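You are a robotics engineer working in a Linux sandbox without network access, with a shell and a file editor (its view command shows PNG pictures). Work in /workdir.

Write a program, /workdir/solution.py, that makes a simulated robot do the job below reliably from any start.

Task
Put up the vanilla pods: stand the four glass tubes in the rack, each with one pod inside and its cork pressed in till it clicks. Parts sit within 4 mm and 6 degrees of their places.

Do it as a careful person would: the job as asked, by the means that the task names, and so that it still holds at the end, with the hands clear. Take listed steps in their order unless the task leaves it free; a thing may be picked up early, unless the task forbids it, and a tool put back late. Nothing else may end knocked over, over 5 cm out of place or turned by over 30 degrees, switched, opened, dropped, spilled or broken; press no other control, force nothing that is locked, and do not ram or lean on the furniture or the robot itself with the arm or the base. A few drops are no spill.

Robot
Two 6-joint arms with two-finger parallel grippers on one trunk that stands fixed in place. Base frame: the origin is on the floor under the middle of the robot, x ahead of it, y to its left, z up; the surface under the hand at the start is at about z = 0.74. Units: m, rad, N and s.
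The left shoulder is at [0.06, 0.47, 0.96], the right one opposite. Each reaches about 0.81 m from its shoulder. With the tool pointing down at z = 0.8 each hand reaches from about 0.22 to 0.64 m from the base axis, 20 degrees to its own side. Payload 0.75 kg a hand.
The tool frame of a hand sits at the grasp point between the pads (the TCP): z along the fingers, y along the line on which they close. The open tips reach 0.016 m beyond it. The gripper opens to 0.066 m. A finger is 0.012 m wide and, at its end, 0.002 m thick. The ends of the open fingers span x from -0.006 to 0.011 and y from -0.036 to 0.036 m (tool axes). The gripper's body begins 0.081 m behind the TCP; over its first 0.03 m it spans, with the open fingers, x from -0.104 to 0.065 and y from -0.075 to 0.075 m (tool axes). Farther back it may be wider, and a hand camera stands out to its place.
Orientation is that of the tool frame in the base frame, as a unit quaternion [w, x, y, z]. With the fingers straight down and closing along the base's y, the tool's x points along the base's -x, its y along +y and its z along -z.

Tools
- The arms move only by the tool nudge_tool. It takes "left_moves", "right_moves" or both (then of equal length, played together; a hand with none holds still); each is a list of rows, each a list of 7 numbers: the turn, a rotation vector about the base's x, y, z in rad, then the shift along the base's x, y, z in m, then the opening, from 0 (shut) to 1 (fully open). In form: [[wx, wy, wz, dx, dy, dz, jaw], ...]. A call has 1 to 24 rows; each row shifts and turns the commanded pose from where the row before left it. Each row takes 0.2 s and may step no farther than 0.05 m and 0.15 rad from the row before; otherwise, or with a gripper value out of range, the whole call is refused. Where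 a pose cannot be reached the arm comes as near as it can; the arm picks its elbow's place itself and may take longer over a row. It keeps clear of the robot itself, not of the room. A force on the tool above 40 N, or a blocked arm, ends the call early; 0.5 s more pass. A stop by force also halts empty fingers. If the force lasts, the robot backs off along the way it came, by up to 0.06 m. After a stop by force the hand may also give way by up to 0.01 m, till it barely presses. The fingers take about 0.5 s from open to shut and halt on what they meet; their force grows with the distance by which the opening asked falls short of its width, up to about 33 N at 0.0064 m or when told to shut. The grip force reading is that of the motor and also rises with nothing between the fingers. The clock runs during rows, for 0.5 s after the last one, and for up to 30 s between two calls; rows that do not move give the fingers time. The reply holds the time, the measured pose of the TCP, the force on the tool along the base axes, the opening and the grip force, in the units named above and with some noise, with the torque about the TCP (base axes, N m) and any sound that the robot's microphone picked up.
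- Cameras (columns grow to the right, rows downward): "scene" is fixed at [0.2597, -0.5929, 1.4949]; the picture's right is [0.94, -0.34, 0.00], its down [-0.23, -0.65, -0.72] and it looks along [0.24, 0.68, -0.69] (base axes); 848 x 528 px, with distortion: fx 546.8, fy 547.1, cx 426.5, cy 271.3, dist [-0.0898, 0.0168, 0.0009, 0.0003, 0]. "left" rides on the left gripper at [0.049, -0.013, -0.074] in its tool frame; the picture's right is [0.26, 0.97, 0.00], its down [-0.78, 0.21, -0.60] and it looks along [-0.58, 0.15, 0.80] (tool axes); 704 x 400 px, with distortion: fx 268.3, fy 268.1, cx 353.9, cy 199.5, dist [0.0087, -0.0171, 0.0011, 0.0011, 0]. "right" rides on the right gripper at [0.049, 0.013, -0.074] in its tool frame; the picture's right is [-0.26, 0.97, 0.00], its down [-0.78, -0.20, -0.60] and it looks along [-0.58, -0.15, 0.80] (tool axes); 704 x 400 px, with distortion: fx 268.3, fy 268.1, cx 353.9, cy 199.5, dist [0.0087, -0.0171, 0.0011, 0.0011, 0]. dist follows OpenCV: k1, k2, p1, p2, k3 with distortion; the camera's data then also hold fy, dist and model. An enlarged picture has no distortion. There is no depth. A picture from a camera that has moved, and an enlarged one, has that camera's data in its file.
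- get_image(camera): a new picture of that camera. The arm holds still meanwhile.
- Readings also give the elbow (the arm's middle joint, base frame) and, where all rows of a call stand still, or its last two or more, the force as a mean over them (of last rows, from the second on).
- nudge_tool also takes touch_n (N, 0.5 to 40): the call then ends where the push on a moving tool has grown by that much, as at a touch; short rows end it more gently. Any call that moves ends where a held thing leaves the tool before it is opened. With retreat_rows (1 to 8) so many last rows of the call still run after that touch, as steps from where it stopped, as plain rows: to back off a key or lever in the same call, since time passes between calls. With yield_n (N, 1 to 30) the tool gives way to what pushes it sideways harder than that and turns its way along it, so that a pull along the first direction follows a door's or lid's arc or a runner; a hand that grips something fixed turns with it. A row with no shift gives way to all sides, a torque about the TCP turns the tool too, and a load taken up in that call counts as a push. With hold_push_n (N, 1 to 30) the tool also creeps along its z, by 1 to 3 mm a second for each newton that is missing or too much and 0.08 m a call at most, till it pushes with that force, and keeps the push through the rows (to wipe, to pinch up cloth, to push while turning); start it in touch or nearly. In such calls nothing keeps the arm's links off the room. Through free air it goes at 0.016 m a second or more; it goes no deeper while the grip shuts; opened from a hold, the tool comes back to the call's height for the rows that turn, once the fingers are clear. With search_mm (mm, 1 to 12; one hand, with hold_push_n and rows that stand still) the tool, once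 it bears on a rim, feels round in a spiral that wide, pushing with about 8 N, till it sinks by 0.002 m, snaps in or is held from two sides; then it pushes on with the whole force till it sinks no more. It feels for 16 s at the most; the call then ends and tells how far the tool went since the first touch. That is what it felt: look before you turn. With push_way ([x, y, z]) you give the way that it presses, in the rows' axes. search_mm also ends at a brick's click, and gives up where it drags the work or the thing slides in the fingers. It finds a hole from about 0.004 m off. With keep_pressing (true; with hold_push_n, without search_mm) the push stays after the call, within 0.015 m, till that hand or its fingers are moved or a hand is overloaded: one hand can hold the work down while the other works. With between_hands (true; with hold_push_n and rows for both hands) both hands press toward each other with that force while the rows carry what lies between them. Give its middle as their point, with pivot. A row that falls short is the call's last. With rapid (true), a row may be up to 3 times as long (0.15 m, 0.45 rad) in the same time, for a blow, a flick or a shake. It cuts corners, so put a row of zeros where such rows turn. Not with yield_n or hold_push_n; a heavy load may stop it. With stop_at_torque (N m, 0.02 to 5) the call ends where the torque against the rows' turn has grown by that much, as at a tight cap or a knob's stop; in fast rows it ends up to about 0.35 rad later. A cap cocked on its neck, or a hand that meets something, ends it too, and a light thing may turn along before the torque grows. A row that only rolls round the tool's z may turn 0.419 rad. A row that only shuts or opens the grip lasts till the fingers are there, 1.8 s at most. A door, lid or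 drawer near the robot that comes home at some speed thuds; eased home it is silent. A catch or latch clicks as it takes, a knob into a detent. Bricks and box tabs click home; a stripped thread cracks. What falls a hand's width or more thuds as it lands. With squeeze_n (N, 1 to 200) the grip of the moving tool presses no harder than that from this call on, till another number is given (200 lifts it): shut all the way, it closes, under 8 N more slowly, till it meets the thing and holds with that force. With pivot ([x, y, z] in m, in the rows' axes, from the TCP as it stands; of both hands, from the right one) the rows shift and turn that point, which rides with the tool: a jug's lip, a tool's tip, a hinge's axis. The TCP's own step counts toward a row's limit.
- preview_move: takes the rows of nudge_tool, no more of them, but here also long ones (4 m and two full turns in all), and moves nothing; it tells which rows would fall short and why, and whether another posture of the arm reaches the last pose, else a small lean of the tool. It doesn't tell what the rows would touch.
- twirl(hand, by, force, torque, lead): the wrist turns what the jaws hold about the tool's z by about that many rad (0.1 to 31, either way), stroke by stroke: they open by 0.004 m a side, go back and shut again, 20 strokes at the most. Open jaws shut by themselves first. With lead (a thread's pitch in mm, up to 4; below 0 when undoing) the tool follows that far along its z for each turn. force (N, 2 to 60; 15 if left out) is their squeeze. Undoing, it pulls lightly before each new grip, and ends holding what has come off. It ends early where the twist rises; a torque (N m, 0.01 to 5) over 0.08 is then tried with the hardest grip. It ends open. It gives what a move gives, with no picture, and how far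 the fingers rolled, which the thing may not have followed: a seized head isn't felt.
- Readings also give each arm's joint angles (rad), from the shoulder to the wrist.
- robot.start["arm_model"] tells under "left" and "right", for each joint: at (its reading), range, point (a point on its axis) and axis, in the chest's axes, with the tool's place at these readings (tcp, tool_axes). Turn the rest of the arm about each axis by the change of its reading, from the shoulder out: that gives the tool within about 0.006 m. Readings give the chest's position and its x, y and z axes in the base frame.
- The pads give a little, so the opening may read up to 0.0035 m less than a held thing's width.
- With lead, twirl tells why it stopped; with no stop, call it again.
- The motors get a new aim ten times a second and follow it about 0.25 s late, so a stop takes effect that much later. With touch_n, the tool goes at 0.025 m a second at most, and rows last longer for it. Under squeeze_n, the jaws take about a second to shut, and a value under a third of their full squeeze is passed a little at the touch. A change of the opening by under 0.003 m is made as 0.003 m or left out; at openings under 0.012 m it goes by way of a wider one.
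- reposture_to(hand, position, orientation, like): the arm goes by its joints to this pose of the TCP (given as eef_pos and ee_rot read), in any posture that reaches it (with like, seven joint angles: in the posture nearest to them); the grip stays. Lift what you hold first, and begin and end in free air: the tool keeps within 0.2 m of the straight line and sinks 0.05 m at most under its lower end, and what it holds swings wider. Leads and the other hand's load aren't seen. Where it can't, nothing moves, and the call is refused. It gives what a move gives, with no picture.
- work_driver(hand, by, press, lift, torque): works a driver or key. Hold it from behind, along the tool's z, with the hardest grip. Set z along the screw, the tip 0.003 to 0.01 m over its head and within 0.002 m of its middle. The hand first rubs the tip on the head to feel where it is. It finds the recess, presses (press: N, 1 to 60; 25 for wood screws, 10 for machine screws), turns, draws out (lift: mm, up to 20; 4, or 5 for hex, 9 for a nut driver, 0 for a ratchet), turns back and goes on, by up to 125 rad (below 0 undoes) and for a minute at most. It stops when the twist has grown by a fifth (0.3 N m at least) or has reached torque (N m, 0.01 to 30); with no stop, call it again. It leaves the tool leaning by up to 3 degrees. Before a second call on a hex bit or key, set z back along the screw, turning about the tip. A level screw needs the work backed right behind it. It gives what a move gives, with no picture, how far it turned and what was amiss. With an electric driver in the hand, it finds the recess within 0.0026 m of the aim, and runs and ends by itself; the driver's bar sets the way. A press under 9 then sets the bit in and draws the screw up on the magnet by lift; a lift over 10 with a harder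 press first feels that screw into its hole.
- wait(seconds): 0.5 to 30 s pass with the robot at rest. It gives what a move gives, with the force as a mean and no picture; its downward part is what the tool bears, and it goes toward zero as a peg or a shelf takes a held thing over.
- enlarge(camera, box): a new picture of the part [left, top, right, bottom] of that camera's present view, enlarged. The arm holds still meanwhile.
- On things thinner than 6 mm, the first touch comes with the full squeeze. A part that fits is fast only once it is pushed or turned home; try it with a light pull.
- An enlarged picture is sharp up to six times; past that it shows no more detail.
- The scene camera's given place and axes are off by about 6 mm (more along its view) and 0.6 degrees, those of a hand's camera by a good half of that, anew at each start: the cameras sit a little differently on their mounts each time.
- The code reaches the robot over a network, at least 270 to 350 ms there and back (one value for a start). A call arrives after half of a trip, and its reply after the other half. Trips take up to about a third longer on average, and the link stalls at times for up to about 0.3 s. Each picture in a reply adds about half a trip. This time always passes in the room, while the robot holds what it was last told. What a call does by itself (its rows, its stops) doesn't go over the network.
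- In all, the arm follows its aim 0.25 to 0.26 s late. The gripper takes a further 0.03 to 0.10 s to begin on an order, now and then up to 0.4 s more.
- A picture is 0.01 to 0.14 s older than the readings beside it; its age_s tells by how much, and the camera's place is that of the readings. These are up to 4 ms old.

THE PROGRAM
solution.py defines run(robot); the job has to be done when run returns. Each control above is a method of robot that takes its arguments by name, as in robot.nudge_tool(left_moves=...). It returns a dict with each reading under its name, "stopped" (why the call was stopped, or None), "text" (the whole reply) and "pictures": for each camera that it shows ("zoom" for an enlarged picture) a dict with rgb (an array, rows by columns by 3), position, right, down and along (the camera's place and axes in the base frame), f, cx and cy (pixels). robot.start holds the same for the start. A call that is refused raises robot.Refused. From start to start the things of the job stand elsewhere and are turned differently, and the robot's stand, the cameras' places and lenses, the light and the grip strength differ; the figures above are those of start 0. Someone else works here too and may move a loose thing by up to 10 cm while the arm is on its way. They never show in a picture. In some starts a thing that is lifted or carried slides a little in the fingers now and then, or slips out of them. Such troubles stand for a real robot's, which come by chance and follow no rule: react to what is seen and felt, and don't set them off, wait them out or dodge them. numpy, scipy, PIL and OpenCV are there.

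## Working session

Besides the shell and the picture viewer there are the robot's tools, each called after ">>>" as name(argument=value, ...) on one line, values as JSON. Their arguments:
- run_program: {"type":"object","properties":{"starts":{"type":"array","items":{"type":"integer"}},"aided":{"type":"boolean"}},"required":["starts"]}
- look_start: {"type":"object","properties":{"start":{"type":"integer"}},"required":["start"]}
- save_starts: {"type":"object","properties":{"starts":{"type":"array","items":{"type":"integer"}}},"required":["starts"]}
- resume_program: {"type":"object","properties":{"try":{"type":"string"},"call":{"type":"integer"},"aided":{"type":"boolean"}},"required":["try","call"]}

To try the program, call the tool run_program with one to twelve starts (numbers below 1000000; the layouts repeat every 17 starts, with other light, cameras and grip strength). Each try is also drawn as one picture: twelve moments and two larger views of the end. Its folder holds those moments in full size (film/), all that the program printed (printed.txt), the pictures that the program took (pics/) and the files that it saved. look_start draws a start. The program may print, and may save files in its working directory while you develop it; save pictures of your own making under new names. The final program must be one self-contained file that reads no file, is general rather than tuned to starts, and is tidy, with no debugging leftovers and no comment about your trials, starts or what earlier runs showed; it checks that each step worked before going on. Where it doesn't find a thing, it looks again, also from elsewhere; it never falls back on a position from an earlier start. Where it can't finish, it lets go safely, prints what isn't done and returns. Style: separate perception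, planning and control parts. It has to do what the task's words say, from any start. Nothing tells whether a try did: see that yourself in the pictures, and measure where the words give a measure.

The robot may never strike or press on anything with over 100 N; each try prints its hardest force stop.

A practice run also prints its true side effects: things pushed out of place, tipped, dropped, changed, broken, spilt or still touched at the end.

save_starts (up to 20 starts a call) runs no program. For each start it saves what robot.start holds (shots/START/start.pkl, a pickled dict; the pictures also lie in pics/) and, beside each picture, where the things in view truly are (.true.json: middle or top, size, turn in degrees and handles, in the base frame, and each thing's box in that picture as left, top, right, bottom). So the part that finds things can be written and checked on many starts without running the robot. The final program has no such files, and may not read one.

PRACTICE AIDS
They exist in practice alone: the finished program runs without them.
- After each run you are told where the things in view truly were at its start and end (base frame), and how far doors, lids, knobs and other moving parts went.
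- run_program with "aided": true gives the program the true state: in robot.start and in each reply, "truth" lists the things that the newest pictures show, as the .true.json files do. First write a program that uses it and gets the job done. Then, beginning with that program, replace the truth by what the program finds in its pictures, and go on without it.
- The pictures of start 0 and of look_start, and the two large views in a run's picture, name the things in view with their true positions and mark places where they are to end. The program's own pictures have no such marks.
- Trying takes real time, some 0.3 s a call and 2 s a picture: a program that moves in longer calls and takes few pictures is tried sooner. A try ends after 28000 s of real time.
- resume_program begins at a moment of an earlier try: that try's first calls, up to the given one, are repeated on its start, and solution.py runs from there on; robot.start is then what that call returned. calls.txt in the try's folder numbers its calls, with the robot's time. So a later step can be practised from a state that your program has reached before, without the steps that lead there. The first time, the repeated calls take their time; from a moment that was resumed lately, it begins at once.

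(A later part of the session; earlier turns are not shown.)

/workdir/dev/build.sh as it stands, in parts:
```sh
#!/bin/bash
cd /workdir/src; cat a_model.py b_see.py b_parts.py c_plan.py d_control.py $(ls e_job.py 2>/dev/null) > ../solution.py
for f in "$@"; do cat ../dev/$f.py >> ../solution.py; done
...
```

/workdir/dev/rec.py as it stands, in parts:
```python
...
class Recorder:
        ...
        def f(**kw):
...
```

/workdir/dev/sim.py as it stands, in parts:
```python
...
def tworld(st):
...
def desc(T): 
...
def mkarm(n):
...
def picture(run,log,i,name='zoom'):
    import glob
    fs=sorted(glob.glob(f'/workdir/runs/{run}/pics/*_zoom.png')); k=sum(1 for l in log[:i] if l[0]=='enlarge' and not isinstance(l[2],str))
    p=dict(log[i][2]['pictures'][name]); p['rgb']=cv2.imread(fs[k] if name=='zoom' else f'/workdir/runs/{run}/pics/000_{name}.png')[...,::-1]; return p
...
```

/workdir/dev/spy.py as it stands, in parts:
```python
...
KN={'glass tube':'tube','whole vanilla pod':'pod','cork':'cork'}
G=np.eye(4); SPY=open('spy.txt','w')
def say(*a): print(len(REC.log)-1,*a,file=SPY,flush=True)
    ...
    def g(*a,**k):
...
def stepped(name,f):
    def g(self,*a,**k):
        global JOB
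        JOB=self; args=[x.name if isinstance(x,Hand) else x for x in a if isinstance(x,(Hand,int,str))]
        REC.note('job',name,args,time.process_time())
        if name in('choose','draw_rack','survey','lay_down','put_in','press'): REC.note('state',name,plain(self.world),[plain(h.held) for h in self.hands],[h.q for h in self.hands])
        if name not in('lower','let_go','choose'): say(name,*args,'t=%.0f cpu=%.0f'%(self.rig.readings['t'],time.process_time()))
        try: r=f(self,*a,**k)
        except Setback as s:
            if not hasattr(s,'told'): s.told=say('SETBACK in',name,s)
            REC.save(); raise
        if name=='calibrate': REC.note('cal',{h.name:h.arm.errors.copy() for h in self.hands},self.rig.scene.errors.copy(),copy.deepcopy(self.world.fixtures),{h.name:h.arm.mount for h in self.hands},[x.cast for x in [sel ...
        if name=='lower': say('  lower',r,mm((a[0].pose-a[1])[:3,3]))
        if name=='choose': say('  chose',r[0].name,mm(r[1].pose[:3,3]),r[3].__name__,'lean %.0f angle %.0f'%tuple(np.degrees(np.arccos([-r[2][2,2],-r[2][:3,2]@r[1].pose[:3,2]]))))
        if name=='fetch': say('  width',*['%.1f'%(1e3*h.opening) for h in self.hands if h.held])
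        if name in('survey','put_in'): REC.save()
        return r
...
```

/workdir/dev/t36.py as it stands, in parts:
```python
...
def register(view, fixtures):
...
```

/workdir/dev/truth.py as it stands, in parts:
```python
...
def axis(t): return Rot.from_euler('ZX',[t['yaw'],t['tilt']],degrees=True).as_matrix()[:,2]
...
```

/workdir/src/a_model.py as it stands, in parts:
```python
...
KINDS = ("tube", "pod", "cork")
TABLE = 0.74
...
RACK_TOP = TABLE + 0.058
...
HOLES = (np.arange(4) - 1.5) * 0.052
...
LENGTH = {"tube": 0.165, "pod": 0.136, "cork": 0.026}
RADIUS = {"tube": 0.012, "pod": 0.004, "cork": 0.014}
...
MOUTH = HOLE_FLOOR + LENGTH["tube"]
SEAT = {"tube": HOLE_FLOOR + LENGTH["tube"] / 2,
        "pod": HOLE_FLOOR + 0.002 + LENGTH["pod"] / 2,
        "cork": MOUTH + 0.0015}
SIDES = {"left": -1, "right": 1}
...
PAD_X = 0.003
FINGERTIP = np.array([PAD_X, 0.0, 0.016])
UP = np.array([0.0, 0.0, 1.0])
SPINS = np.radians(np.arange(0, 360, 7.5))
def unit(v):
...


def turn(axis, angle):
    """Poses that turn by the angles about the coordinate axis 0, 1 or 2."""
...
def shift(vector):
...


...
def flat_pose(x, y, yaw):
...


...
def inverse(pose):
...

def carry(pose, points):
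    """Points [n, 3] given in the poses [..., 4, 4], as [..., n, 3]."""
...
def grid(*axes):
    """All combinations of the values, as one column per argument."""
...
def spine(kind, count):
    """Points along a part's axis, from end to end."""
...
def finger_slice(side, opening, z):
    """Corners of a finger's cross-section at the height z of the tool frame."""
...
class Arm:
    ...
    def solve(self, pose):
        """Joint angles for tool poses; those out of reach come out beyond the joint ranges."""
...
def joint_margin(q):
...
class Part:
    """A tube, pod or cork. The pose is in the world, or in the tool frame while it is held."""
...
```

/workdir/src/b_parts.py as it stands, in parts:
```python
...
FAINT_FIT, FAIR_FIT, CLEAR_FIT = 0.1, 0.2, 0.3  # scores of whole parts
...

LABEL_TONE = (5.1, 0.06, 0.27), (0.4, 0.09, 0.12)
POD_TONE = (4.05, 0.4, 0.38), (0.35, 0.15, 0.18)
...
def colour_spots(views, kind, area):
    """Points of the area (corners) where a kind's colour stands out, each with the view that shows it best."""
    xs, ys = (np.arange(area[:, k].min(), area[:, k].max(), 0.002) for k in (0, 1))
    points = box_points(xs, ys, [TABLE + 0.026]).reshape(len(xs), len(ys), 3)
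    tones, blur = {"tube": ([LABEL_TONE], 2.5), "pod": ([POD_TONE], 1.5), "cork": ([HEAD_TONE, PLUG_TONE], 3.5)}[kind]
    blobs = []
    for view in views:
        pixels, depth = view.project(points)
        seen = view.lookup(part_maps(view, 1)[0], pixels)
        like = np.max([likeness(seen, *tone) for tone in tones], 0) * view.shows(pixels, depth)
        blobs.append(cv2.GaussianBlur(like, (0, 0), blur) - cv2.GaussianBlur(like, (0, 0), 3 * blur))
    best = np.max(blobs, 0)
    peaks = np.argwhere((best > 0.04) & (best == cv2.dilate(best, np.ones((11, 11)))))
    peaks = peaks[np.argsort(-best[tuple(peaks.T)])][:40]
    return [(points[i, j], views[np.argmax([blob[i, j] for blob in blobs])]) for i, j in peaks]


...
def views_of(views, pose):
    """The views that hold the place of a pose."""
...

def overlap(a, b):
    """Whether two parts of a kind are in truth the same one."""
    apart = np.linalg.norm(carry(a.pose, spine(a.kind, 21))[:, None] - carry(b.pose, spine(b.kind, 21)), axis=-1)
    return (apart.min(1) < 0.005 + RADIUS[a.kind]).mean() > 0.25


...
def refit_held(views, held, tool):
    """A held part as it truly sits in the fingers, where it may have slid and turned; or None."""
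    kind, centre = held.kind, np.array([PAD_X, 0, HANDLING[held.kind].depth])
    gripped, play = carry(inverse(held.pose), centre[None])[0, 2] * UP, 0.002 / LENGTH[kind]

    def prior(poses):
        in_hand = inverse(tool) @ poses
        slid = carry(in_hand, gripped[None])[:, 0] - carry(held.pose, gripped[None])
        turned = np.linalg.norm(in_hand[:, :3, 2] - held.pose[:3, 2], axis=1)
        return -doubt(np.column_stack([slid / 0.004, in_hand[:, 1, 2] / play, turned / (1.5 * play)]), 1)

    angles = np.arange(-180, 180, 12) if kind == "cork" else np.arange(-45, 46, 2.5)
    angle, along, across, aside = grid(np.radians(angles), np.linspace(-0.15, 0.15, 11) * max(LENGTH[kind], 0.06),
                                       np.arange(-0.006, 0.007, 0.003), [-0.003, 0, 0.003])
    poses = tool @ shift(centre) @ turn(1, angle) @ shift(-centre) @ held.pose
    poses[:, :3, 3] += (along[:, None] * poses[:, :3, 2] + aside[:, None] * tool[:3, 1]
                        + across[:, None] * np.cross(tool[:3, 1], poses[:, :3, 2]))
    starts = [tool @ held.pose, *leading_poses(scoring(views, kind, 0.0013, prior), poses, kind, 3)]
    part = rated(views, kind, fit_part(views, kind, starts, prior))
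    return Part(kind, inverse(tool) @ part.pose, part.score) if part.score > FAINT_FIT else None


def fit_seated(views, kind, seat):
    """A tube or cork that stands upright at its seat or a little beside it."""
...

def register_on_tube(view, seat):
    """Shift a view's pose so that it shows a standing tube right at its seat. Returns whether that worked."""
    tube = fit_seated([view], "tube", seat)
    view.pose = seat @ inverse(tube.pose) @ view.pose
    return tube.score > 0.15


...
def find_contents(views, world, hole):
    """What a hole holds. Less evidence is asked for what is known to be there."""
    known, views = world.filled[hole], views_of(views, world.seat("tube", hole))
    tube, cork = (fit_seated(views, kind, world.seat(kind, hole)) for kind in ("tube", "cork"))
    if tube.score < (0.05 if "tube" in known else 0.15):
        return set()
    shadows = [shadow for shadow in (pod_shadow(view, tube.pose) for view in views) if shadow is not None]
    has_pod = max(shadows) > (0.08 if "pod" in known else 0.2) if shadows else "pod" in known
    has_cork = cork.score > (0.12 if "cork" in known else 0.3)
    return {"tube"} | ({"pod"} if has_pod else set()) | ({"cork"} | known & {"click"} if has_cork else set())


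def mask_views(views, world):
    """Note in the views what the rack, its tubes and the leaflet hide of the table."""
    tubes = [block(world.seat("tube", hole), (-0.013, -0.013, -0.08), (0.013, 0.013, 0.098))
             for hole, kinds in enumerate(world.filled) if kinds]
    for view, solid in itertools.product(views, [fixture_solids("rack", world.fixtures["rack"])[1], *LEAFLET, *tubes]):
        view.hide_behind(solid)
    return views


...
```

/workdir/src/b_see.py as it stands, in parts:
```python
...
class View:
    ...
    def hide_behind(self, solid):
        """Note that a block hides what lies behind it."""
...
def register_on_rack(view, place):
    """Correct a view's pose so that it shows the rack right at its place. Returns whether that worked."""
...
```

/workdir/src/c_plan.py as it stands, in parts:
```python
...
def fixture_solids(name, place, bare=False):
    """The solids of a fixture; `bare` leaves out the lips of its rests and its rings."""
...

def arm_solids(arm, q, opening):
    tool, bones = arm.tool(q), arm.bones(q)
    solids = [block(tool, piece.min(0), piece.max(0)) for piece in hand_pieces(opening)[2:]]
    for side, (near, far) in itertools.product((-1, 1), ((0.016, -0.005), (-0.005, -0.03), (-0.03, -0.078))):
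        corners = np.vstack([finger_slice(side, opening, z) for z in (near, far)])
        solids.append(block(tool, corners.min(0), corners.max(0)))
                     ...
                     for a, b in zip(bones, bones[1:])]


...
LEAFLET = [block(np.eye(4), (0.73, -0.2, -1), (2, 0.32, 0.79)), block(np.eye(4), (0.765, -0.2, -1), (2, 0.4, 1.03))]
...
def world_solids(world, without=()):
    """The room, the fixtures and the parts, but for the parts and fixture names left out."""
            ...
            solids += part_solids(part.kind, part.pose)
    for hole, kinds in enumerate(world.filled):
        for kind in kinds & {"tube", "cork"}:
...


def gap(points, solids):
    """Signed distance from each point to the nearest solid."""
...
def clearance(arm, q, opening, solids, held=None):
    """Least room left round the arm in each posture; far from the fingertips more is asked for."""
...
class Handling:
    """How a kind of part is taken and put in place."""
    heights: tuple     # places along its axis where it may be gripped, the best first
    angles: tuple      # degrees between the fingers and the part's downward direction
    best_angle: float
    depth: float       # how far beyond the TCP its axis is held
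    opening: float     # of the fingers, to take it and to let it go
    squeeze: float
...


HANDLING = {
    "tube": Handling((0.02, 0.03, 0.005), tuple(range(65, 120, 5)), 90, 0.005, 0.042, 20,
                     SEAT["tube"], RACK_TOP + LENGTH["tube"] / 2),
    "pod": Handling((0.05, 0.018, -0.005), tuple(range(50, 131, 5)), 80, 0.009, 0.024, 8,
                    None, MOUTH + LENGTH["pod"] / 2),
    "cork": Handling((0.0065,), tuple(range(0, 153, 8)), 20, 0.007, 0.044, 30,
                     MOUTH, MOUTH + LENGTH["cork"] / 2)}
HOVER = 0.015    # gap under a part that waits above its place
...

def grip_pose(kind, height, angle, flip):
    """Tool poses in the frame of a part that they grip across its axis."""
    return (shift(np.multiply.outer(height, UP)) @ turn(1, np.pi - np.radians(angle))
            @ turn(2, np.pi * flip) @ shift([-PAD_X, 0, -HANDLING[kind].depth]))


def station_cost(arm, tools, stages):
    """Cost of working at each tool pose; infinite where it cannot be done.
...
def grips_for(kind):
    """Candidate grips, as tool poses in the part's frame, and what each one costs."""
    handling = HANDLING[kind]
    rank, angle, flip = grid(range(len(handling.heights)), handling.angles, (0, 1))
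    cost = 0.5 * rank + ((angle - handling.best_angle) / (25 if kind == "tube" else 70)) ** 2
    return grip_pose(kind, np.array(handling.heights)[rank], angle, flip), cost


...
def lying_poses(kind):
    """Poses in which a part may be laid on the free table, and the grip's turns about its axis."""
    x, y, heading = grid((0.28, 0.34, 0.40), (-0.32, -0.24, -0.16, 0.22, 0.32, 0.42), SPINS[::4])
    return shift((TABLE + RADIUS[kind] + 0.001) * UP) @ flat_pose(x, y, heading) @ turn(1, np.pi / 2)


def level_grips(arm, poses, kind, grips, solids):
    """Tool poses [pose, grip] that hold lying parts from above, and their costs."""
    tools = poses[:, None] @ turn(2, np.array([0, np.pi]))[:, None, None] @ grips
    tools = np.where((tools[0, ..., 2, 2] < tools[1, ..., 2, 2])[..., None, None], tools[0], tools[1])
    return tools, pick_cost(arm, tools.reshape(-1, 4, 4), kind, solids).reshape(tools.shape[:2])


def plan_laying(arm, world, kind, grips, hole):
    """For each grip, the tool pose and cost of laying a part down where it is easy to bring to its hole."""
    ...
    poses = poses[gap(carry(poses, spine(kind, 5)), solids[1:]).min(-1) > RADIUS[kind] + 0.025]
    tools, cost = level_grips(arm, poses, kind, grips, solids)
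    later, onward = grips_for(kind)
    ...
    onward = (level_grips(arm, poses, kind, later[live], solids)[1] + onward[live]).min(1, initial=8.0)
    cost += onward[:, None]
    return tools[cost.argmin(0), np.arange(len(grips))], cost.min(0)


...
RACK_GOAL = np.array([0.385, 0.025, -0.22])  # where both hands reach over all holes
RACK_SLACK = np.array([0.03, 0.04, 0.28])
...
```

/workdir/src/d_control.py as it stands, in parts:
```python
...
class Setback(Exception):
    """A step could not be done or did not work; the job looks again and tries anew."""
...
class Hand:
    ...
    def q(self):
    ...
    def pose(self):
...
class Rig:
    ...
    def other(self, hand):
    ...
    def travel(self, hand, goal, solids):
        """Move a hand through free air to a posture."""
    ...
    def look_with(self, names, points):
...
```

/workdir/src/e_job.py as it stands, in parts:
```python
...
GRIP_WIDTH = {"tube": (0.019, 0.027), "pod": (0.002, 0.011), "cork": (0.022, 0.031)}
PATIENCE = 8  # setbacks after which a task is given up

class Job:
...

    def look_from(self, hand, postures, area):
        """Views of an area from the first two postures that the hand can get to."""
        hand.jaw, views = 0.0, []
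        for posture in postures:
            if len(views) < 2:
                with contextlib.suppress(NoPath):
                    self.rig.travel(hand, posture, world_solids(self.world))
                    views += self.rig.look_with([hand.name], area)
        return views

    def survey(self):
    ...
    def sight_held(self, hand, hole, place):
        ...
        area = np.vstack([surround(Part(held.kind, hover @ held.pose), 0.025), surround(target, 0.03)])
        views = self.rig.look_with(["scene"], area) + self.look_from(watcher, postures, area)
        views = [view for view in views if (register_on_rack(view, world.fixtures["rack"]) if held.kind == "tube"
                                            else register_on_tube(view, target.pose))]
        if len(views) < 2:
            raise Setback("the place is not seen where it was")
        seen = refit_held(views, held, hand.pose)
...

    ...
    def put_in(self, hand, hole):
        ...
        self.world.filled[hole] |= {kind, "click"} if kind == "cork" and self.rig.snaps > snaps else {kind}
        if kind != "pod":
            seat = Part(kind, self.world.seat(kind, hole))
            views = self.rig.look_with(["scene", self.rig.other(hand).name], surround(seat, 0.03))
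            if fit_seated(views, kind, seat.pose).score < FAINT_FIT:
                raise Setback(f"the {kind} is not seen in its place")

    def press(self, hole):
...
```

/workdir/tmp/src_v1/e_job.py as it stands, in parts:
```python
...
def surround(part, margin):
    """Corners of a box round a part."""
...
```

```bash
cd /workdir; cp -r src tmp/src_v2; python - <<'E'
import re
def sub(f,a,b,n=1):
    s=open('src/'+f).read(); assert s.count(a)>=1,(f,a); open('src/'+f,'w').write(s.replace(a,b) if n==0 else s.replace(a,b,n))
# ---- perception
sub('b_parts.py','LABEL_TONE = (5.1, 0.06, 0.27), (0.4, 0.09, 0.12)','LABEL_TONE = (5.0, 0.06, 0.33), (0.55, 0.09, 0.18)')
sub('b_parts.py','return tube.score > 0.15','return tube.score > 0.12')
sub('b_parts.py','(0.08 if "pod" in known else 0.2)','(0.12 if "pod" in known else 0.2)')
sub('b_parts.py','''    kind, centre = held.kind, np.array([PAD_X, 0, HANDLING[held.kind].depth])
    gripped, play = carry(inverse(held.pose), centre[None])[0, 2] * UP, 0.002 / LENGTH[kind]
''','''    kind, centre = held.kind, FINGERTIP - 0.008 * UP
    gripped, play = carry(inverse(held.pose), centre[None])[0, 2] * UP, 0.002 / LENGTH[kind]
''')
sub('b_parts.py','''def overlap(a, b):''','''def parallax(views, area):
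    """Sine of the widest angle, seen from above, at which two of the views look at an area."""
    ways = [unit(area.mean(0)[:2] - view.pose[:2, 3]) for view in views]
    return max((abs(np.linalg.det(pair)) for pair in itertools.combinations(ways, 2)), default=0.0)


def overlap(a, b):''')
sub('b_parts.py','''def register_on_tube(view, seat):''','''def register(view, world, kind, hole):
    """Correct a view's pose by what a part of the kind is put into. Returns whether that worked."""
    if kind == "tube":
        return register_on_rack(view, world.fixtures["rack"])
    view.hide_behind(rack_block(world))
    return register_on_tube(view, world.seat("tube", hole))


def register_on_tube(view, seat):''')
sub('b_parts.py','''    known, views = world.filled[hole], views_of(views, world.seat("tube", hole))
''','''    known, views = world.filled[hole], views_of(views, world.seat("tube", hole))
    for view in views:
        view.hide_behind(rack_block(world))
''')
sub('b_parts.py','''    for view in views:
        view.hide_behind(fixture_solids("rack", world.fixtures["rack"])[1])
    world.filled''','''    world.filled''')
sub('b_parts.py','[fixture_solids("rack", world.fixtures["rack"])[1], *LEAFLET, *tubes]','[rack_block(world), *LEAFLET, *tubes]')
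sub('c_plan.py','''def arm_solids(arm, q, opening):''','''def rack_block(world):
    return fixture_solids("rack", world.fixtures["rack"])[1]


def arm_solids(arm, q, opening):''')
# ---- grips
sub('c_plan.py','''    heights: tuple     # places along its axis where it may be gripped, the best first
''','''    holds: tuple       # height on its axis that is gripped and how far beyond the TCP that is, the best first
''')
sub('c_plan.py','''    depth: float       # how far beyond the TCP its axis is held
''','')
sub('c_plan.py','''    "tube": Handling((0.02, 0.03, 0.005), tuple(range(65, 120, 5)), 90, 0.005, 0.042, 20,
                     SEAT["tube"], RACK_TOP + LENGTH["tube"] / 2),
    "pod": Handling((0.05, 0.018, -0.005), tuple(range(50, 131, 5)), 80, 0.009, 0.024, 8,
                    None, MOUTH + LENGTH["pod"] / 2),
    "cork": Handling((0.0065,), tuple(range(0, 153, 8)), 20, 0.007, 0.044, 30,
                     MOUTH, MOUTH + LENGTH["cork"] / 2)}''','''    "tube": Handling(((0.02, 0.005), (0.03, 0.005), (0.005, 0.005), (0.025, 0.009)),
                     tuple(range(65, 120, 5)), 90, 0.042, 20, SEAT["tube"], RACK_TOP + LENGTH["tube"] / 2),
    "pod": Handling(((0.05, 0.009), (0.018, 0.009), (-0.005, 0.009), (0.028, 0.0138), (0.0, 0.0138)),
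                    tuple(range(50, 131, 5)), 80, 0.024, 8, None, MOUTH + LENGTH["pod"] / 2),
    "cork": Handling(((0.0065, 0.007), (0.003, 0.007), (0.003, 0.011)),
                     tuple(range(0, 153, 8)), 20, 0.044, 30, MOUTH, MOUTH + LENGTH["cork"] / 2)}''')
sub('c_plan.py','''def grip_pose(kind, height, angle, flip):
    """Tool poses in the frame of a part that they grip across its axis."""
    return (shift(np.multiply.outer(height, UP)) @ turn(1, np.pi - np.radians(angle))
            @ turn(2, np.pi * flip) @ shift([-PAD_X, 0, -HANDLING[kind].depth]))


''','')
sub('c_plan.py','''    """Candidate grips, as tool poses in the part's frame, and what each one costs."""
    handling = HANDLING[kind]
    rank, angle, flip = grid(range(len(handling.heights)), handling.angles, (0, 1))
    cost = 0.5 * rank + ((angle - handling.best_angle) / (25 if kind == "tube" else 70)) ** 2
    return grip_pose(kind, np.array(handling.heights)[rank], angle, flip), cost
''','''    """Candidate grips across a part's axis, as tool poses in its frame, and what each one costs."""
    handling = HANDLING[kind]
    rank, angle, flip = grid(range(len(handling.holds)), handling.angles, (0, np.pi))
    height, depth = np.array(handling.holds)[rank].T
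    grips = (shift(np.outer(height, UP)) @ turn(1, np.pi - np.radians(angle)) @ turn(2, flip)
             @ shift(-np.outer(depth, UP) - [PAD_X, 0, 0]))
    return grips, 0.5 * rank + ((angle - handling.best_angle) / (25 if kind == "tube" else 70)) ** 2
''')
sub('c_plan.py','''    """Poses in which a part may be laid on the free table, and the grip's turns about its axis."""''','''    """Poses in which a part may be laid on the free table."""''')
sub('c_plan.py','''def level_grips(arm, poses, kind, grips, solids):
    """Tool poses [pose, grip] that hold lying parts from above, and their costs."""
    tools = poses[:, None] @ turn(2, np.array([0, np.pi]))[:, None, None] @ grips
    tools = np.where((tools[0, ..., 2, 2] < tools[1, ..., 2, 2])[..., None, None], tools[0], tools[1])
''','''def tip_height(tools):
    """How far the fingertips are above the table."""
    return carry(tools, finger_slice(1, 0, FINGERTIP[2]))[..., 2].min(-1) - TABLE


def level_grips(arm, poses, kind, grips, solids, fall=0.0):
    """Tool poses [pose, grip] that hold lying parts from above, and their costs; the parts may fall a little."""
    tools = poses[:, None] @ turn(2, np.array([0, np.pi]))[:, None, None] @ grips
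    tools = np.where((tools[0, ..., 2, 2] < tools[1, ..., 2, 2])[..., None, None], tools[0], tools[1])
    tools[..., 2, 3] += np.clip(0.002 - tip_height(tools), 0, fall)
''')
sub('c_plan.py','tools, cost = level_grips(arm, poses, kind, grips, solids)','tools, cost = level_grips(arm, poses, kind, grips, solids, 0.008)')
# ---- job
sub('e_job.py','''    def look_from(self, hand, postures, area):
        """Views of an area from the first two postures that the hand can get to."""
        hand.jaw, views = 0.0, []
        for posture in postures:
            if len(views) < 2:
                with contextlib.suppress(NoPath):
                    self.rig.travel(hand, posture, world_solids(self.world))
                    views += self.rig.look_with([hand.name], area)
        return views
''','''    def look_from(self, hand, postures, area, usable=None):
        """Views of an area from the postures in turn, until two usable ones are from different sides."""
        hand.jaw, views = 0.0, []
        for posture in postures:
            if parallax(views, area) < 0.4:
                with contextlib.suppress(NoPath):
                    self.rig.travel(hand, posture, world_solids(self.world))
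                    views += filter(usable, self.rig.look_with([hand.name], area))
        return views
''')
sub('e_job.py','''        views = self.rig.look_with(["scene"], area) + self.look_from(watcher, postures, area)
        views = [view for view in views if (register_on_rack(view, world.fixtures["rack"]) if held.kind == "tube"
                                            else register_on_tube(view, target.pose))]
        if len(views) < 2:
''','''        usable = functools.partial(register, world=world, kind=held.kind, hole=hole)
        views = [*filter(usable, self.rig.look_with(["scene"], area)), *self.look_from(watcher, postures, area, usable)]
        if parallax(views, area) < 0.25:
''')
sub('e_job.py','''        if kind != "pod":
            seat = Part(kind, self.world.seat(kind, hole))
            views = self.rig.look_with(["scene", self.rig.other(hand).name], surround(seat, 0.03))
            if fit_seated(views, kind, seat.pose).score < FAINT_FIT:
                raise Setback(f"the {kind} is not seen in its place")
''','''        area = surround(Part("tube", self.world.seat("tube", hole)), 0.03)
        if kind not in find_contents(self.rig.look_with(["scene", self.rig.other(hand).name], area), self.world, hole):
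            raise Setback(f"the {kind} is not seen in its place")
''')
sub('e_job.py','PATIENCE = 8 ','PATIENCE = 6 ')
s=open('dev/sim.py').read().replace("fs=sorted(glob.glob(f'/workdir/runs/{run}/pics/*_zoom.png'))","fs=sorted(glob.glob(f'/workdir/runs/{run}/pics/*_zoom.png'),key=lambda f:int(os.path.basename(f).split('_')[0]))"); open('dev/sim.py','w').write(s)
s=open('dev/spy.py').read().replace("""            if not hasattr(s,'told'): s.told=say('SETBACK in',name,s)
""","""            if not hasattr(s,'told'): s.told=say('SETBACK in',name,s)
            if sum(self.setbacks.values())>=CAP: raise RuntimeError('dev cap')
""").replace("G=np.eye(4); SPY","CAP=6; G=np.eye(4); SPY"); open('dev/spy.py','w').write(s)
E
cat dev/truth.py; ls dev; ls runs | tail -20
```

```text
from util import *; from kin import *
import glob
def things(st):
    T={}
    for s in glob.glob('/workdir/shots/*'):
        if int(s.split('/')[-1])%17!=st%17: continue
        for c in ('scene','left','right'):
            for t in json.load(open(f'{s}/pics/000_{c}.true.json'))['things']: T[(t['name'],tuple(t['centre']))]=t
    return list(T.values())
def axis(t): return Rot.from_euler('ZX',[t['yaw'],t['tilt']],degrees=True).as_matrix()[:,2]
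def boards(st):
    T=things(st); pods=np.array([t['centre'] for t in T if 'pod' in t['name'] and 'board' not in t['name']]); tubes=np.array([t['centre'] for t in T if t['name']=='glass tube'])
    def row(P):
        P=P[np.argsort(P[:,1])]; d=P[-1]-P[0]; return P.mean(0),np.arctan2(-d[0],d[1])
    pc,pa=row(pods); tc,ta=row(tubes); r=[t for t in T if t['name']=='tube rack'][0]
    return dict(pod=np.r_[(pc+rz(pa)@[-0.035,-0.001,0])[:2],pa],tube=np.r_[(tc+rz(ta)@[0,0.001,0])[:2],ta],rack=np.r_[r['centre'][:2],np.radians(r['yaw'])])
if __name__=='__main__':
    ims=[]
    for st in range(17):
        im=np.full((420,260,3),255,np.uint8); f=lambda p:(int((p[0]-.15)*370),int((.62-p[1])*370)); B=boards(st)
        for k,(a,b) in dict(pod=(.125,.11),tube=(.11,.125),rack=(.115,.045)).items():
            w=B[k]; cv2.polylines(im,[np.array([f(rz(w[2])@[i*a,j*b,0]+[w[0],w[1],0]) for i,j in((1,1),(-1,1),(-1,-1),(1,-1))])],True,(0,0,0))
        for t in things(st):
            c=np.array(t['centre'])
            if t['name']=='cork': cv2.circle(im,f(c),5,{0:(0,150,0),1:(255,0,0),2:(0,0,255)}[int(round(t['tilt']/90))],-1); print(st,t['centre'],t['yaw'],t['tilt'],end=' | ')
            elif t['name']!='tube rack' and t['size'][2]>.1 and t['size'][0]<.03: cv2.line(im,f(c-axis(t)*t['size'][2]/2),f(c+axis(t)*t['size'][2]/2),(90,90,90),2)
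        print('rack',B['rack'][:2],round(np.degrees(B['rack'][2])%180))
        cv2.circle(im,f([.06,.47]),int(.6*370),(200,200,200)); cv2.circle(im,f([.06,-.47]),int(.6*370),(200,200,200)); cv2.drawMarker(im,f([.385,.03]),(0,0,255),0,8)
        cv2.putText(im,str(st),(5,25),0,.8,0,2); im[:,-1]=0; im[-1]=0; ims.append(im)
    ims.append(im*0); cv2.imwrite('../tmp/a.png',np.vstack([np.hstack(ims[i:i+6]) for i in (0,6,12)]))
aid.py
ba.py
brief.sh
build.sh
calib.py
design.py
exp1.py
exp2.py
exp3.py
exp4.py
kin.py
mkres.py
rec.py
res.py
show.py
sim.py
spy.py
t1.py
t10.py
t11.py
t12.py
t13.py
t14.py
t15.py
t16.py
t17.py
t18.py
t19.py
t2.py
t20.py
t21.py
t22.py
t23.py
t24.py
t25.py
t26.py
t27.py
t28.py
t29.py
t3.py
t30.py
t31.py
t32.py
t33.py
t34.py
t35.py
t36.py
t37.py
t38.py
t39.py
t4.py
t40.py
t41.py
t5.py
t6.py
t7.py
t8.py
t9.py
truth.py
util.py
x1.py
x2.py
010_start14
010_start2
010_start4
010_start7
010_start8
010_start9
011_start12
011_start7
012_start0
012_start9
013_start9
014_start9
015_start9
016_start0
016_start11
016_start12
016_start3
017_start0
017_start12
017_start9
```

```bash
cd /workdir/dev; cat > t42.py <<'E'
from sim import *
arms=[mkarm(n) for n in SIDES]
def choose(w,kind,hole):
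    pairs=[(a,p) for a in arms for p in w.loose if p.kind==kind]
    for planner in (plan_transfer,plan_relay):
        plans=[planner(a,w,p,hole) for a,p in pairs]
        if any(np.isfinite(c) for c,_ in plans):
            b=np.argmin([c for c,_ in plans]); return *pairs[b],plans[b][1],planner,plans[b][0]
def tilt(p): return np.degrees(np.arccos(np.clip(p.pose[2,2],-1,1)))
def do(w,kind,hole):
    out=''
    for _ in range(4):
        r=choose(w,kind,hole)
        if r is None: return out+'FAIL'+str([(p.pose[:3,3].round(3).tolist(),int(tilt(p))) for p in w.loose if p.kind==kind])
        a,p,pick,pl,c=r; w.loose.remove(p); g=inverse(p.pose)@pick; pad=carry(g,np.array([[PAD_X,0,0]]))[0]
        out+='%s%d:%.1f(tip%.0f)'%(a.name[0],tilt(p),c,1e3*tip_height(pick))
        if pl is plan_transfer: w.filled[hole].add(kind); return out
        t,c=plan_laying(a,w,kind,g[None],hole); q=Part(kind,t[0]@inverse(g),.6); q.pose[2,3]=TABLE+(.0033 if kind=='pod' else RADIUS[kind]); w.loose.append(q); out+='>'
    return out+'LOOP'
if __name__=='__main__':
  for st in map(int,sys.argv[1:]):
    t0=time.time(); w=tworld(st); w.fixtures['rack']=RACK_GOAL.copy(); w.loose=[p for p in w.loose if p.kind=='cork']
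    for p in w.loose: p.score=.6
    w.filled=[{'tube','pod'} for _ in HOLES]
    print(st,len(w.loose),' | '.join(do(w,'cork',h) for h in (3,2,1,0)),'%.0fs'%(time.time()-t0),flush=True)
E
(OMP_NUM_THREADS=1 python t42.py 0 1 2 3 4 5 6 7 8 > ../tmp/o1 & OMP_NUM_THREADS=1 python t42.py 9 10 11 12 13 14 15 16 > ../tmp/o2; wait); cat ../tmp/o1 ../tmp/o2
```

```text
0 4 r0:0.1(tip19) | r2:0.1(tip18) | r0:0.3(tip18) | r180:0.8(tip3)>r90:0.6(tip4) 14s
1 4 r2:0.1(tip18) | r0:0.1(tip9) | r0:0.2(tip9) | r180:2.0(tip3)>r90:0.6(tip4) 9s
2 4 r0:0.1(tip18) | r90:0.6(tip4) | r180:1.1(tip3)>r90:0.6(tip4) | r180:0.9(tip3)>r90:0.6(tip4) 17s
3 4 r0:0.1(tip19) | r0:0.1(tip18) | r0:0.1(tip9) | r180:0.8(tip3)>r90:0.3(tip4) 13s
4 4 r0:0.1(tip18) | r0:0.1(tip18) | r2:0.1(tip19) | r180:0.9(tip3)>r90:0.6(tip4) 10s
5 4 r0:0.1(tip18) | r0:0.1(tip19) | r0:0.1(tip19) | r180:0.9(tip3)>r90:0.4(tip4) 11s
6 4 r0:0.1(tip19) | r0:0.2(tip9) | r0:1.3(tip10) | r180:1.2(tip3)>r90:0.6(tip4) 9s
7 4 r0:0.1(tip18) | r0:0.1(tip18) | r0:0.1(tip18) | r180:1.6(tip3)>r90:0.6(tip4) 11s
8 4 r4:0.1(tip18) | r2:0.1(tip18) | r89:1.7(tip5) | r180:0.9(tip3)>r90:0.6(tip4) 11s
9 4 r0:0.1(tip19) | r0:0.1(tip19) | r2:0.1(tip19) | r0:0.1(tip19) 9s
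10 4 r2:0.1(tip18) | r0:0.1(tip18) | r89:0.4(tip4) | r0:0.6(tip9) 8s
11 4 r2:0.1(tip18) | r64:0.6(tip6) | r180:1.0(tip3)>r90:0.6(tip4) | r180:1.0(tip3)>r90:0.6(tip4) 21s
12 4 r2:0.1(tip18) | r2:0.2(tip18) | r90:2.5(tip7) | FAIL[([0.614, -0.024, 0.753], 180)] 5s
13 4 r0:0.1(tip18) | r0:0.1(tip18) | r0:0.1(tip18) | r89:0.7(tip4) 5s
14 4 r0:0.1(tip19) | r0:0.1(tip18) | l90:2.0(tip5) | r64:3.3(tip7) 3s
15 4 r0:0.1(tip18) | r0:0.1(tip19) | r2:0.1(tip18) | r65:1.9(tip5) 6s
16 4 r3:0.1(tip18) | r2:0.2(tip18) | r0:0.1(tip18) | r180:0.9(tip3)>r89:0.6(tip4) 11s
```

```bash
cd /workdir/dev; cat > t43.py <<'E'
from t42 import *
w=tworld(12); w.fixtures['rack']=RACK_GOAL.copy(); w.loose=[p for p in w.loose if p.kind=='cork']; w.filled=[{'tube','pod'} for _ in HOLES]
print(w.fixtures,[p.pose[:3,3] for p in w.loose])
p=[p for p in w.loose if tilt(p)>170][0]; w.loose=[p]; p.score=.6
grips=grips_for('cork')[0]
for a in arms:
    tools=(p.pose@turn(2,SPINS)@grips[:,None]).reshape(-1,4,4); q=a.solve(tools); ok=joint_margin(q)>0
    room=clearance(a,q[ok],.044,world_solids(w,[p])); print(a.name,ok.sum(),np.sort(room)[-5:])
    for k in np.argsort(-room)[:4]:
        T=tools[ok][k]; print('  ',desc(T),room[k],[ '%.1f'%(1e3*clearance(a,q[ok][k],.044,[s])) for s in world_solids(w,[p])[:16]], joint_margin(a.solve(shift(.06*UP)@T)),joint_margin(a.solve(T@shift(-.06*UP))))
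E
python t43.py; python truth.py >/dev/null
```

```text
{'tube board': array([0.592 , 0.355 , 0.0222]), 'pod board': array([ 0.5661, -0.1956, -0.0901]), 'rack': array([ 0.385,  0.025, -0.22 ])} [array([ 0.507, -0.097,  0.762]), array([ 0.476, -0.19 ,  0.762]), array([ 0.614, -0.024,  0.753]), array([ 0.431, -0.08 ,  0.754])]
left 0 []
right 43 [0.0001 0.0005 0.0029 0.0029 0.0029]
   lean  44 head   26 xup -0.7 ytilt  -0 0.002929985523223877 ['2.9', '99.3', '118.6', '161.2', '203.6', '622.2', '210.1', '218.2', '240.2', '13.2', '12.9', '49.9', '145.5', '102.9', '55.6', '22.7'] 0.1255407111261091 0.06720931285188714
   lean  44 head   40 xup -0.7 ytilt  -0 0.002929985523223877 ['2.9', '95.0', '115.6', '173.0', '200.6', '641.6', '227.7', '236.5', '250.4', '13.2', '10.3', '36.9', '138.8', '92.3', '53.6', '22.9'] 0.1469836575650238 -0.0466646272512396
   lean  44 head   33 xup -0.7 ytilt  -0 0.002929985523223877 ['2.9', '97.0', '116.9', '168.4', '201.9', '631.5', '218.5', '226.9', '248.1', '13.2', '14.2', '44.9', '144.3', '95.6', '51.9', '23.5'] 0.1444387107894214 -0.023059122747007887
   lean  44 head   48 xup -0.7 ytilt  -0 0.0004884462222456932 ['2.9', '88.0', '110.7', '174.3', '195.7', '648.4', '232.8', '246.8', '252.4', '13.2', '0.5', '28.2', '137.0', '93.4', '54.2', '22.8'] 0.13795982556240993 0.011072785864724488
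```

View /workdir/tmp/a.png

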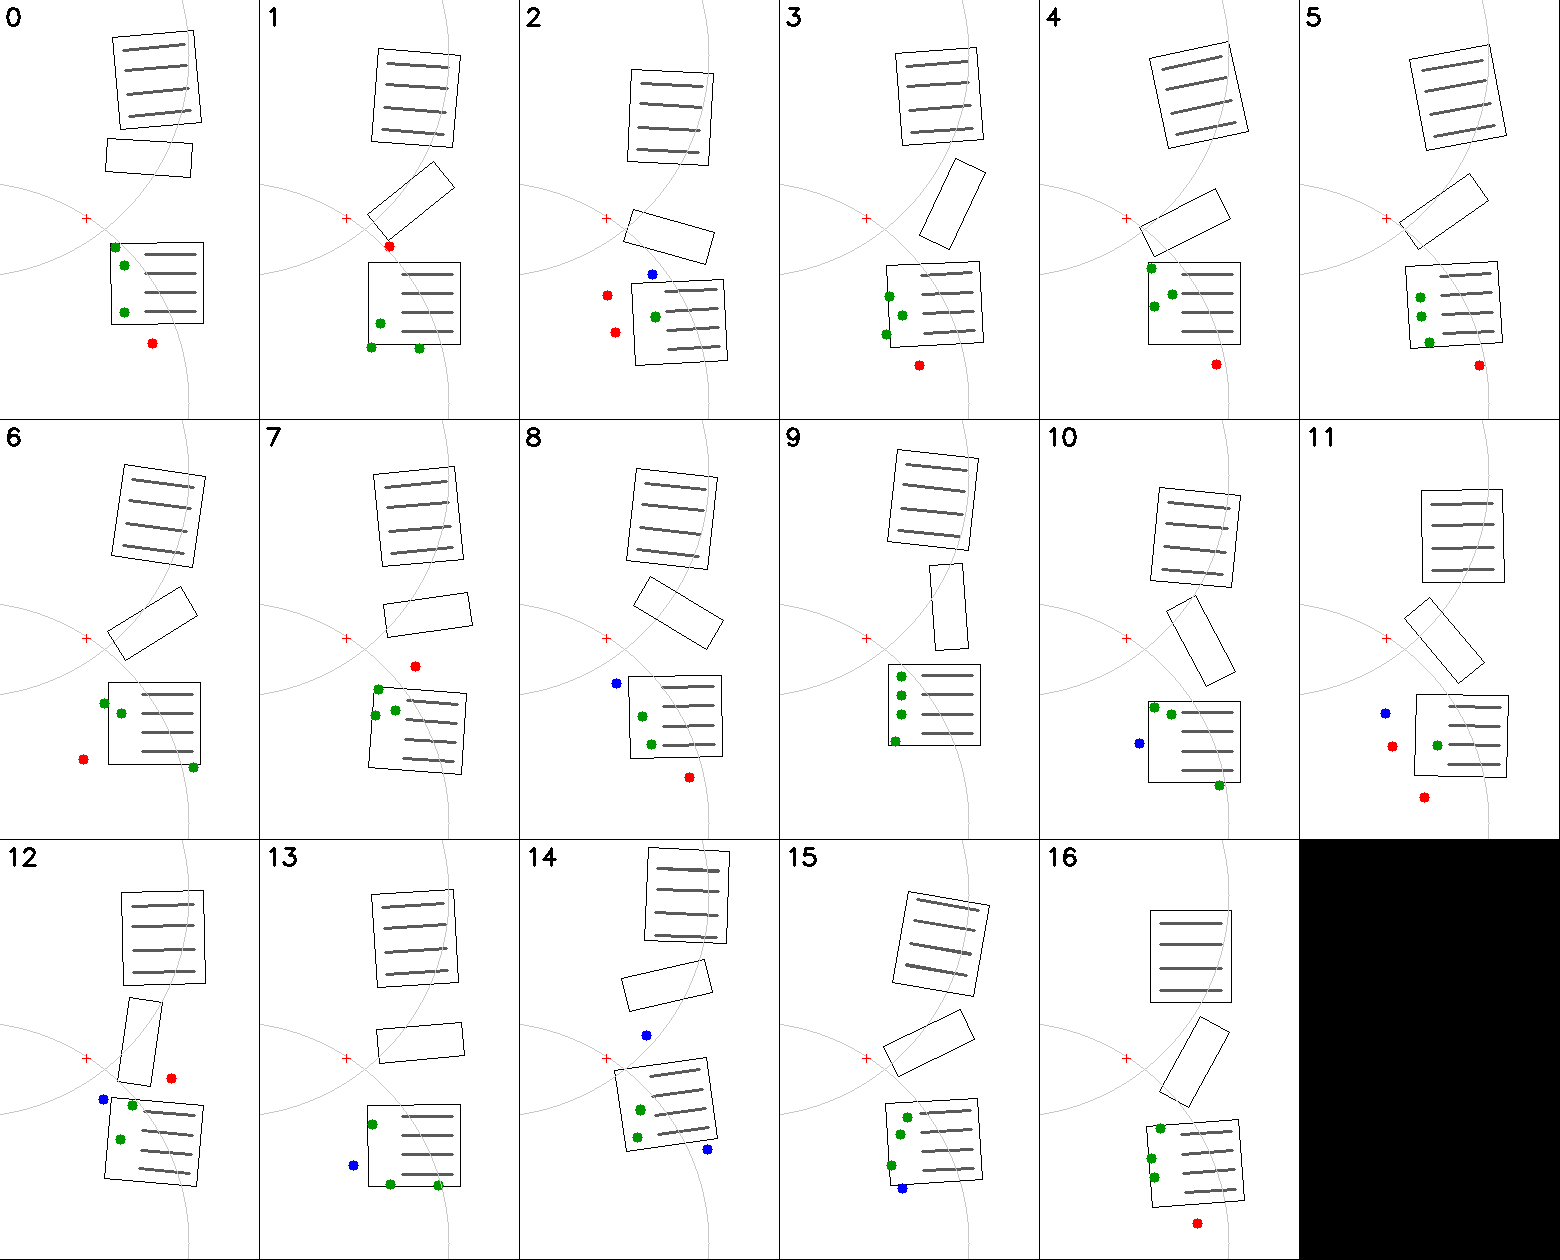

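```bash
cd /workdir; cat > dev/ed.py <<'E'
def sub(f,a,b):
    f=f if '/' in f else 'src/'+f
    s=open('/workdir/'+f).read(); assert s.count(a)==1,(f,a,s.count(a)); open('/workdir/'+f,'w').write(s.replace(a,b))
E
cd dev; python - <<'E'
from ed import sub
sub('c_plan.py','''    x, y, heading = grid((0.28, 0.34, 0.40), (-0.32, -0.24, -0.16, 0.22, 0.32, 0.42), SPINS[::4])
    return shift((TABLE + RADIUS[kind] + 0.001) * UP) @ flat_pose(x, y, heading) @ turn(1, np.pi / 2)
''','''    x, y, heading, tilt = grid((0.28, 0.34, 0.40), (-0.32, -0.24, -0.16, 0.22, 0.32, 0.42), SPINS[::4],
                               np.radians([90, 105, 180] if kind == "cork" else [90]))
    height = TABLE + 0.001 + RADIUS[kind] * np.sin(tilt) - LENGTH[kind] / 2 * np.cos(tilt)
    return shift(np.column_stack([x, y, height])) @ turn(2, heading) @ turn(1, tilt)
''')
sub('c_plan.py','(tools[0, ..., 2, 2] < tools[1, ..., 2, 2])[..., None, None]','(tools[0, ..., 2, 2] < tools[1, ..., 2, 2] + 0.01)[..., None, None]')
sub('c_plan.py','''    cost += onward[:, None]
''','''    cost += (onward + 4 * np.abs(poses[:, 2, 2]))[:, None]
''')
E
cat > t44.py <<'E'
from t42 import *
kind=sys.argv[1]; rnd=np.random.default_rng(int(sys.argv[2]))
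for it in range(int(sys.argv[3])):
    w=tworld(int(rnd.integers(17))); w.fixtures['rack']=RACK_GOAL+rnd.uniform(-.5,.5,3)*RACK_SLACK; w.loose=[]
    w.filled=[set(KINDS[:KINDS.index(kind)]) for _ in HOLES]; t0=time.time()
    while 1:
        if kind=='cork':
            u=rnd.uniform(-1,1,2)*[.125+.08,.11+.08]; c=(flat_pose(*w.fixtures['pod board'])@np.r_[u,0,1])[:3]; tl=rnd.choice([0,90,90,180,180]); on=(np.abs(u)<[.115,.1]).all()
            c[2]=TABLE+.008*on+(.014 if tl==90 else .013)
        else: c=np.r_[rnd.uniform(.26,.66),rnd.uniform(-.35,.45),TABLE+(.0033 if kind=='pod' else .012)]; tl=90
        P=shift(c)@turn(2,rnd.uniform(0,6.3))@turn(1,np.radians(tl))
        if c[0]<.67 and gap(carry(P,spine(kind,9 if kind!='cork' else 3)[slice(1,2) if kind=='cork' else slice(None)]),world_solids(w)[1:]).min()>{'cork':.0129,'pod':.003,'tube':.012}[kind]: break
    w.loose=[Part(kind,P,.6)]; g=gap(carry(P,spine(kind,9)),world_solids(w)[1:]).min()
    print(c.round(3),'gap%.0f'%(g*1e3),do(w,kind,int(rnd.integers(4))).split('[')[0],'%.0fs'%(time.time()-t0),flush=True)
E
python t42.py 12; (OMP_NUM_THREADS=1 python t44.py cork 0 60 > ../tmp/o1 & (OMP_NUM_THREADS=1 python t44.py pod 0 25; python t44.py tube 0 20) > ../tmp/o2; wait); grep -c . ../tmp/o1; grep -E 'FAIL|LOOP|>.*>' ../tmp/o1; cat ../tmp/o2
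```

```text
12 4 r2:0.1(tip18) | r2:0.2(tip18) | r90:2.5(tip7) | r180:4.1(tip3)>r180:0.6(tip4)>r180:0.6(tip4)>r180:0.6(tip4)>LOOP 68s
Still running in the background as job /tmp/bash_jobs.1000/d4c457345ecf (pid 5084).
```

```bash
kill -- -$(cat /tmp/bash_jobs.1000/d4c457345ecf/pid); cd /workdir/dev; python - <<'E'
from ed import sub
sub('c_plan.py','''    tools = poses[:, None] @ turn(2, np.array([0, np.pi]))[:, None, None] @ grips
''','''    level = np.arctan2(grips[:, 0, 1], grips[:, 1, 1])
    tools = poses[:, None] @ turn(2, np.array([level, level + np.pi]))[:, None] @ grips
''')
E
cat ../tmp/o2; timeout 200 python t42.py 12
```

```text
[0.552 0.085 0.743] gap-4 l90:4.8(tip0) 0s
[ 0.271 -0.251  0.743] gap-4 FAIL 2s
[0.652 0.198 0.743] gap-4 FAIL 0s
[0.351 0.149 0.743] gap-4 l90:2.9(tip1) 0s
[ 0.283 -0.081  0.743] gap-4 FAIL 1s
[0.34  0.404 0.743] gap-4 l90:3.3(tip1) 0s
[0.642 0.05  0.743] gap-4 FAIL 0s
[ 0.574 -0.018  0.743] gap-4 FAIL 0s
[0.32  0.428 0.743] gap-4 l90:3.2(tip1) 1s
[0.553 0.141 0.743] gap-4 l90:4.2(tip0) 0s
[ 0.287 -0.075  0.743] gap-4 r90:3.4(tip1) 0s
[0.375 0.119 0.743] gap-4 l90:3.8(tip1) 0s
[0.587 0.151 0.743] gap-4 l90:4.6(tip0) 0s
[0.277 0.308 0.743] gap-4 l90:3.7(tip0) 0s
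[ 0.284 -0.045  0.743] gap-4 FAIL 1s
[0.368 0.34  0.743] gap-4 l90:3.0(tip1) 1s
[0.333 0.354 0.743] gap-4 l90:3.1(tip1) 1s
[0.651 0.122 0.743] gap-4 FAIL 0s
[ 0.415 -0.3    0.743] gap-4 r90:3.0(tip1) 0s
[ 0.311 -0.291  0.743] gap-4 r90:3.1(tip1) 1s
[0.583 0.041 0.743] gap-4 FAIL 0s
[0.585 0.132 0.743] gap-4 FAIL 0s
[0.39  0.445 0.743] gap-4 l90:3.0(tip1) 1s
[0.389 0.287 0.743] gap-4 l90:3.0(tip1) 0s
[ 0.423 -0.35   0.743] gap-4 r90:3.0(tip1) 0s
[0.552 0.085 0.752] gap-12 l90:2.0(tip4)>l90:1.6(tip1) 6s
[ 0.271 -0.251  0.752] gap-12 r90:2.9(tip5) 0s
[0.549 0.07  0.752] gap-12 l90:2.4(tip4) 0s
[ 0.352 -0.308  0.752] gap-12 r90:1.8(tip1) 1s
[0.631 0.002 0.752] gap-12 FAIL 0s
[0.64  0.018 0.752] gap-12 FAIL 0s
[0.306 0.233 0.752] gap-12 l90:1.7(tip1) 1s
[0.353 0.292 0.752] gap-12 l90:1.7(tip1) 1s
[0.276 0.236 0.752] gap-12 l90:2.7(tip5) 0s
[ 0.364 -0.157  0.752] gap-12 r90:1.6(tip1) 1s
[0.481 0.125 0.752] gap-12 l90:2.0(tip1) 0s
[ 0.589 -0.018  0.752] gap-12 FAIL 0s
[0.37  0.212 0.752] gap-12 l90:1.6(tip1) 1s
[0.398 0.446 0.752] gap-12 l90:1.7(tip1) 1s
[0.651 0.122 0.752] gap-12 l90:5.0(tip3) 0s
[ 0.415 -0.3    0.752] gap-12 r90:1.6(tip1) 1s
[ 0.311 -0.291  0.752] gap-12 r90:1.8(tip1) 1s
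[0.333 0.42  0.752] gap-12 l90:2.0(tip1) 1s
[ 0.413 -0.09   0.752] gap-12 r90:1.8(tip1) 1s
[0.295 0.217 0.752] gap-12 l90:1.7(tip1) 1s
12 4 r2:0.1(tip18) | r2:0.2(tip18) | r90:2.5(tip7) | r180:4.1(tip3)>r105:1.0(tip3) 18s
```

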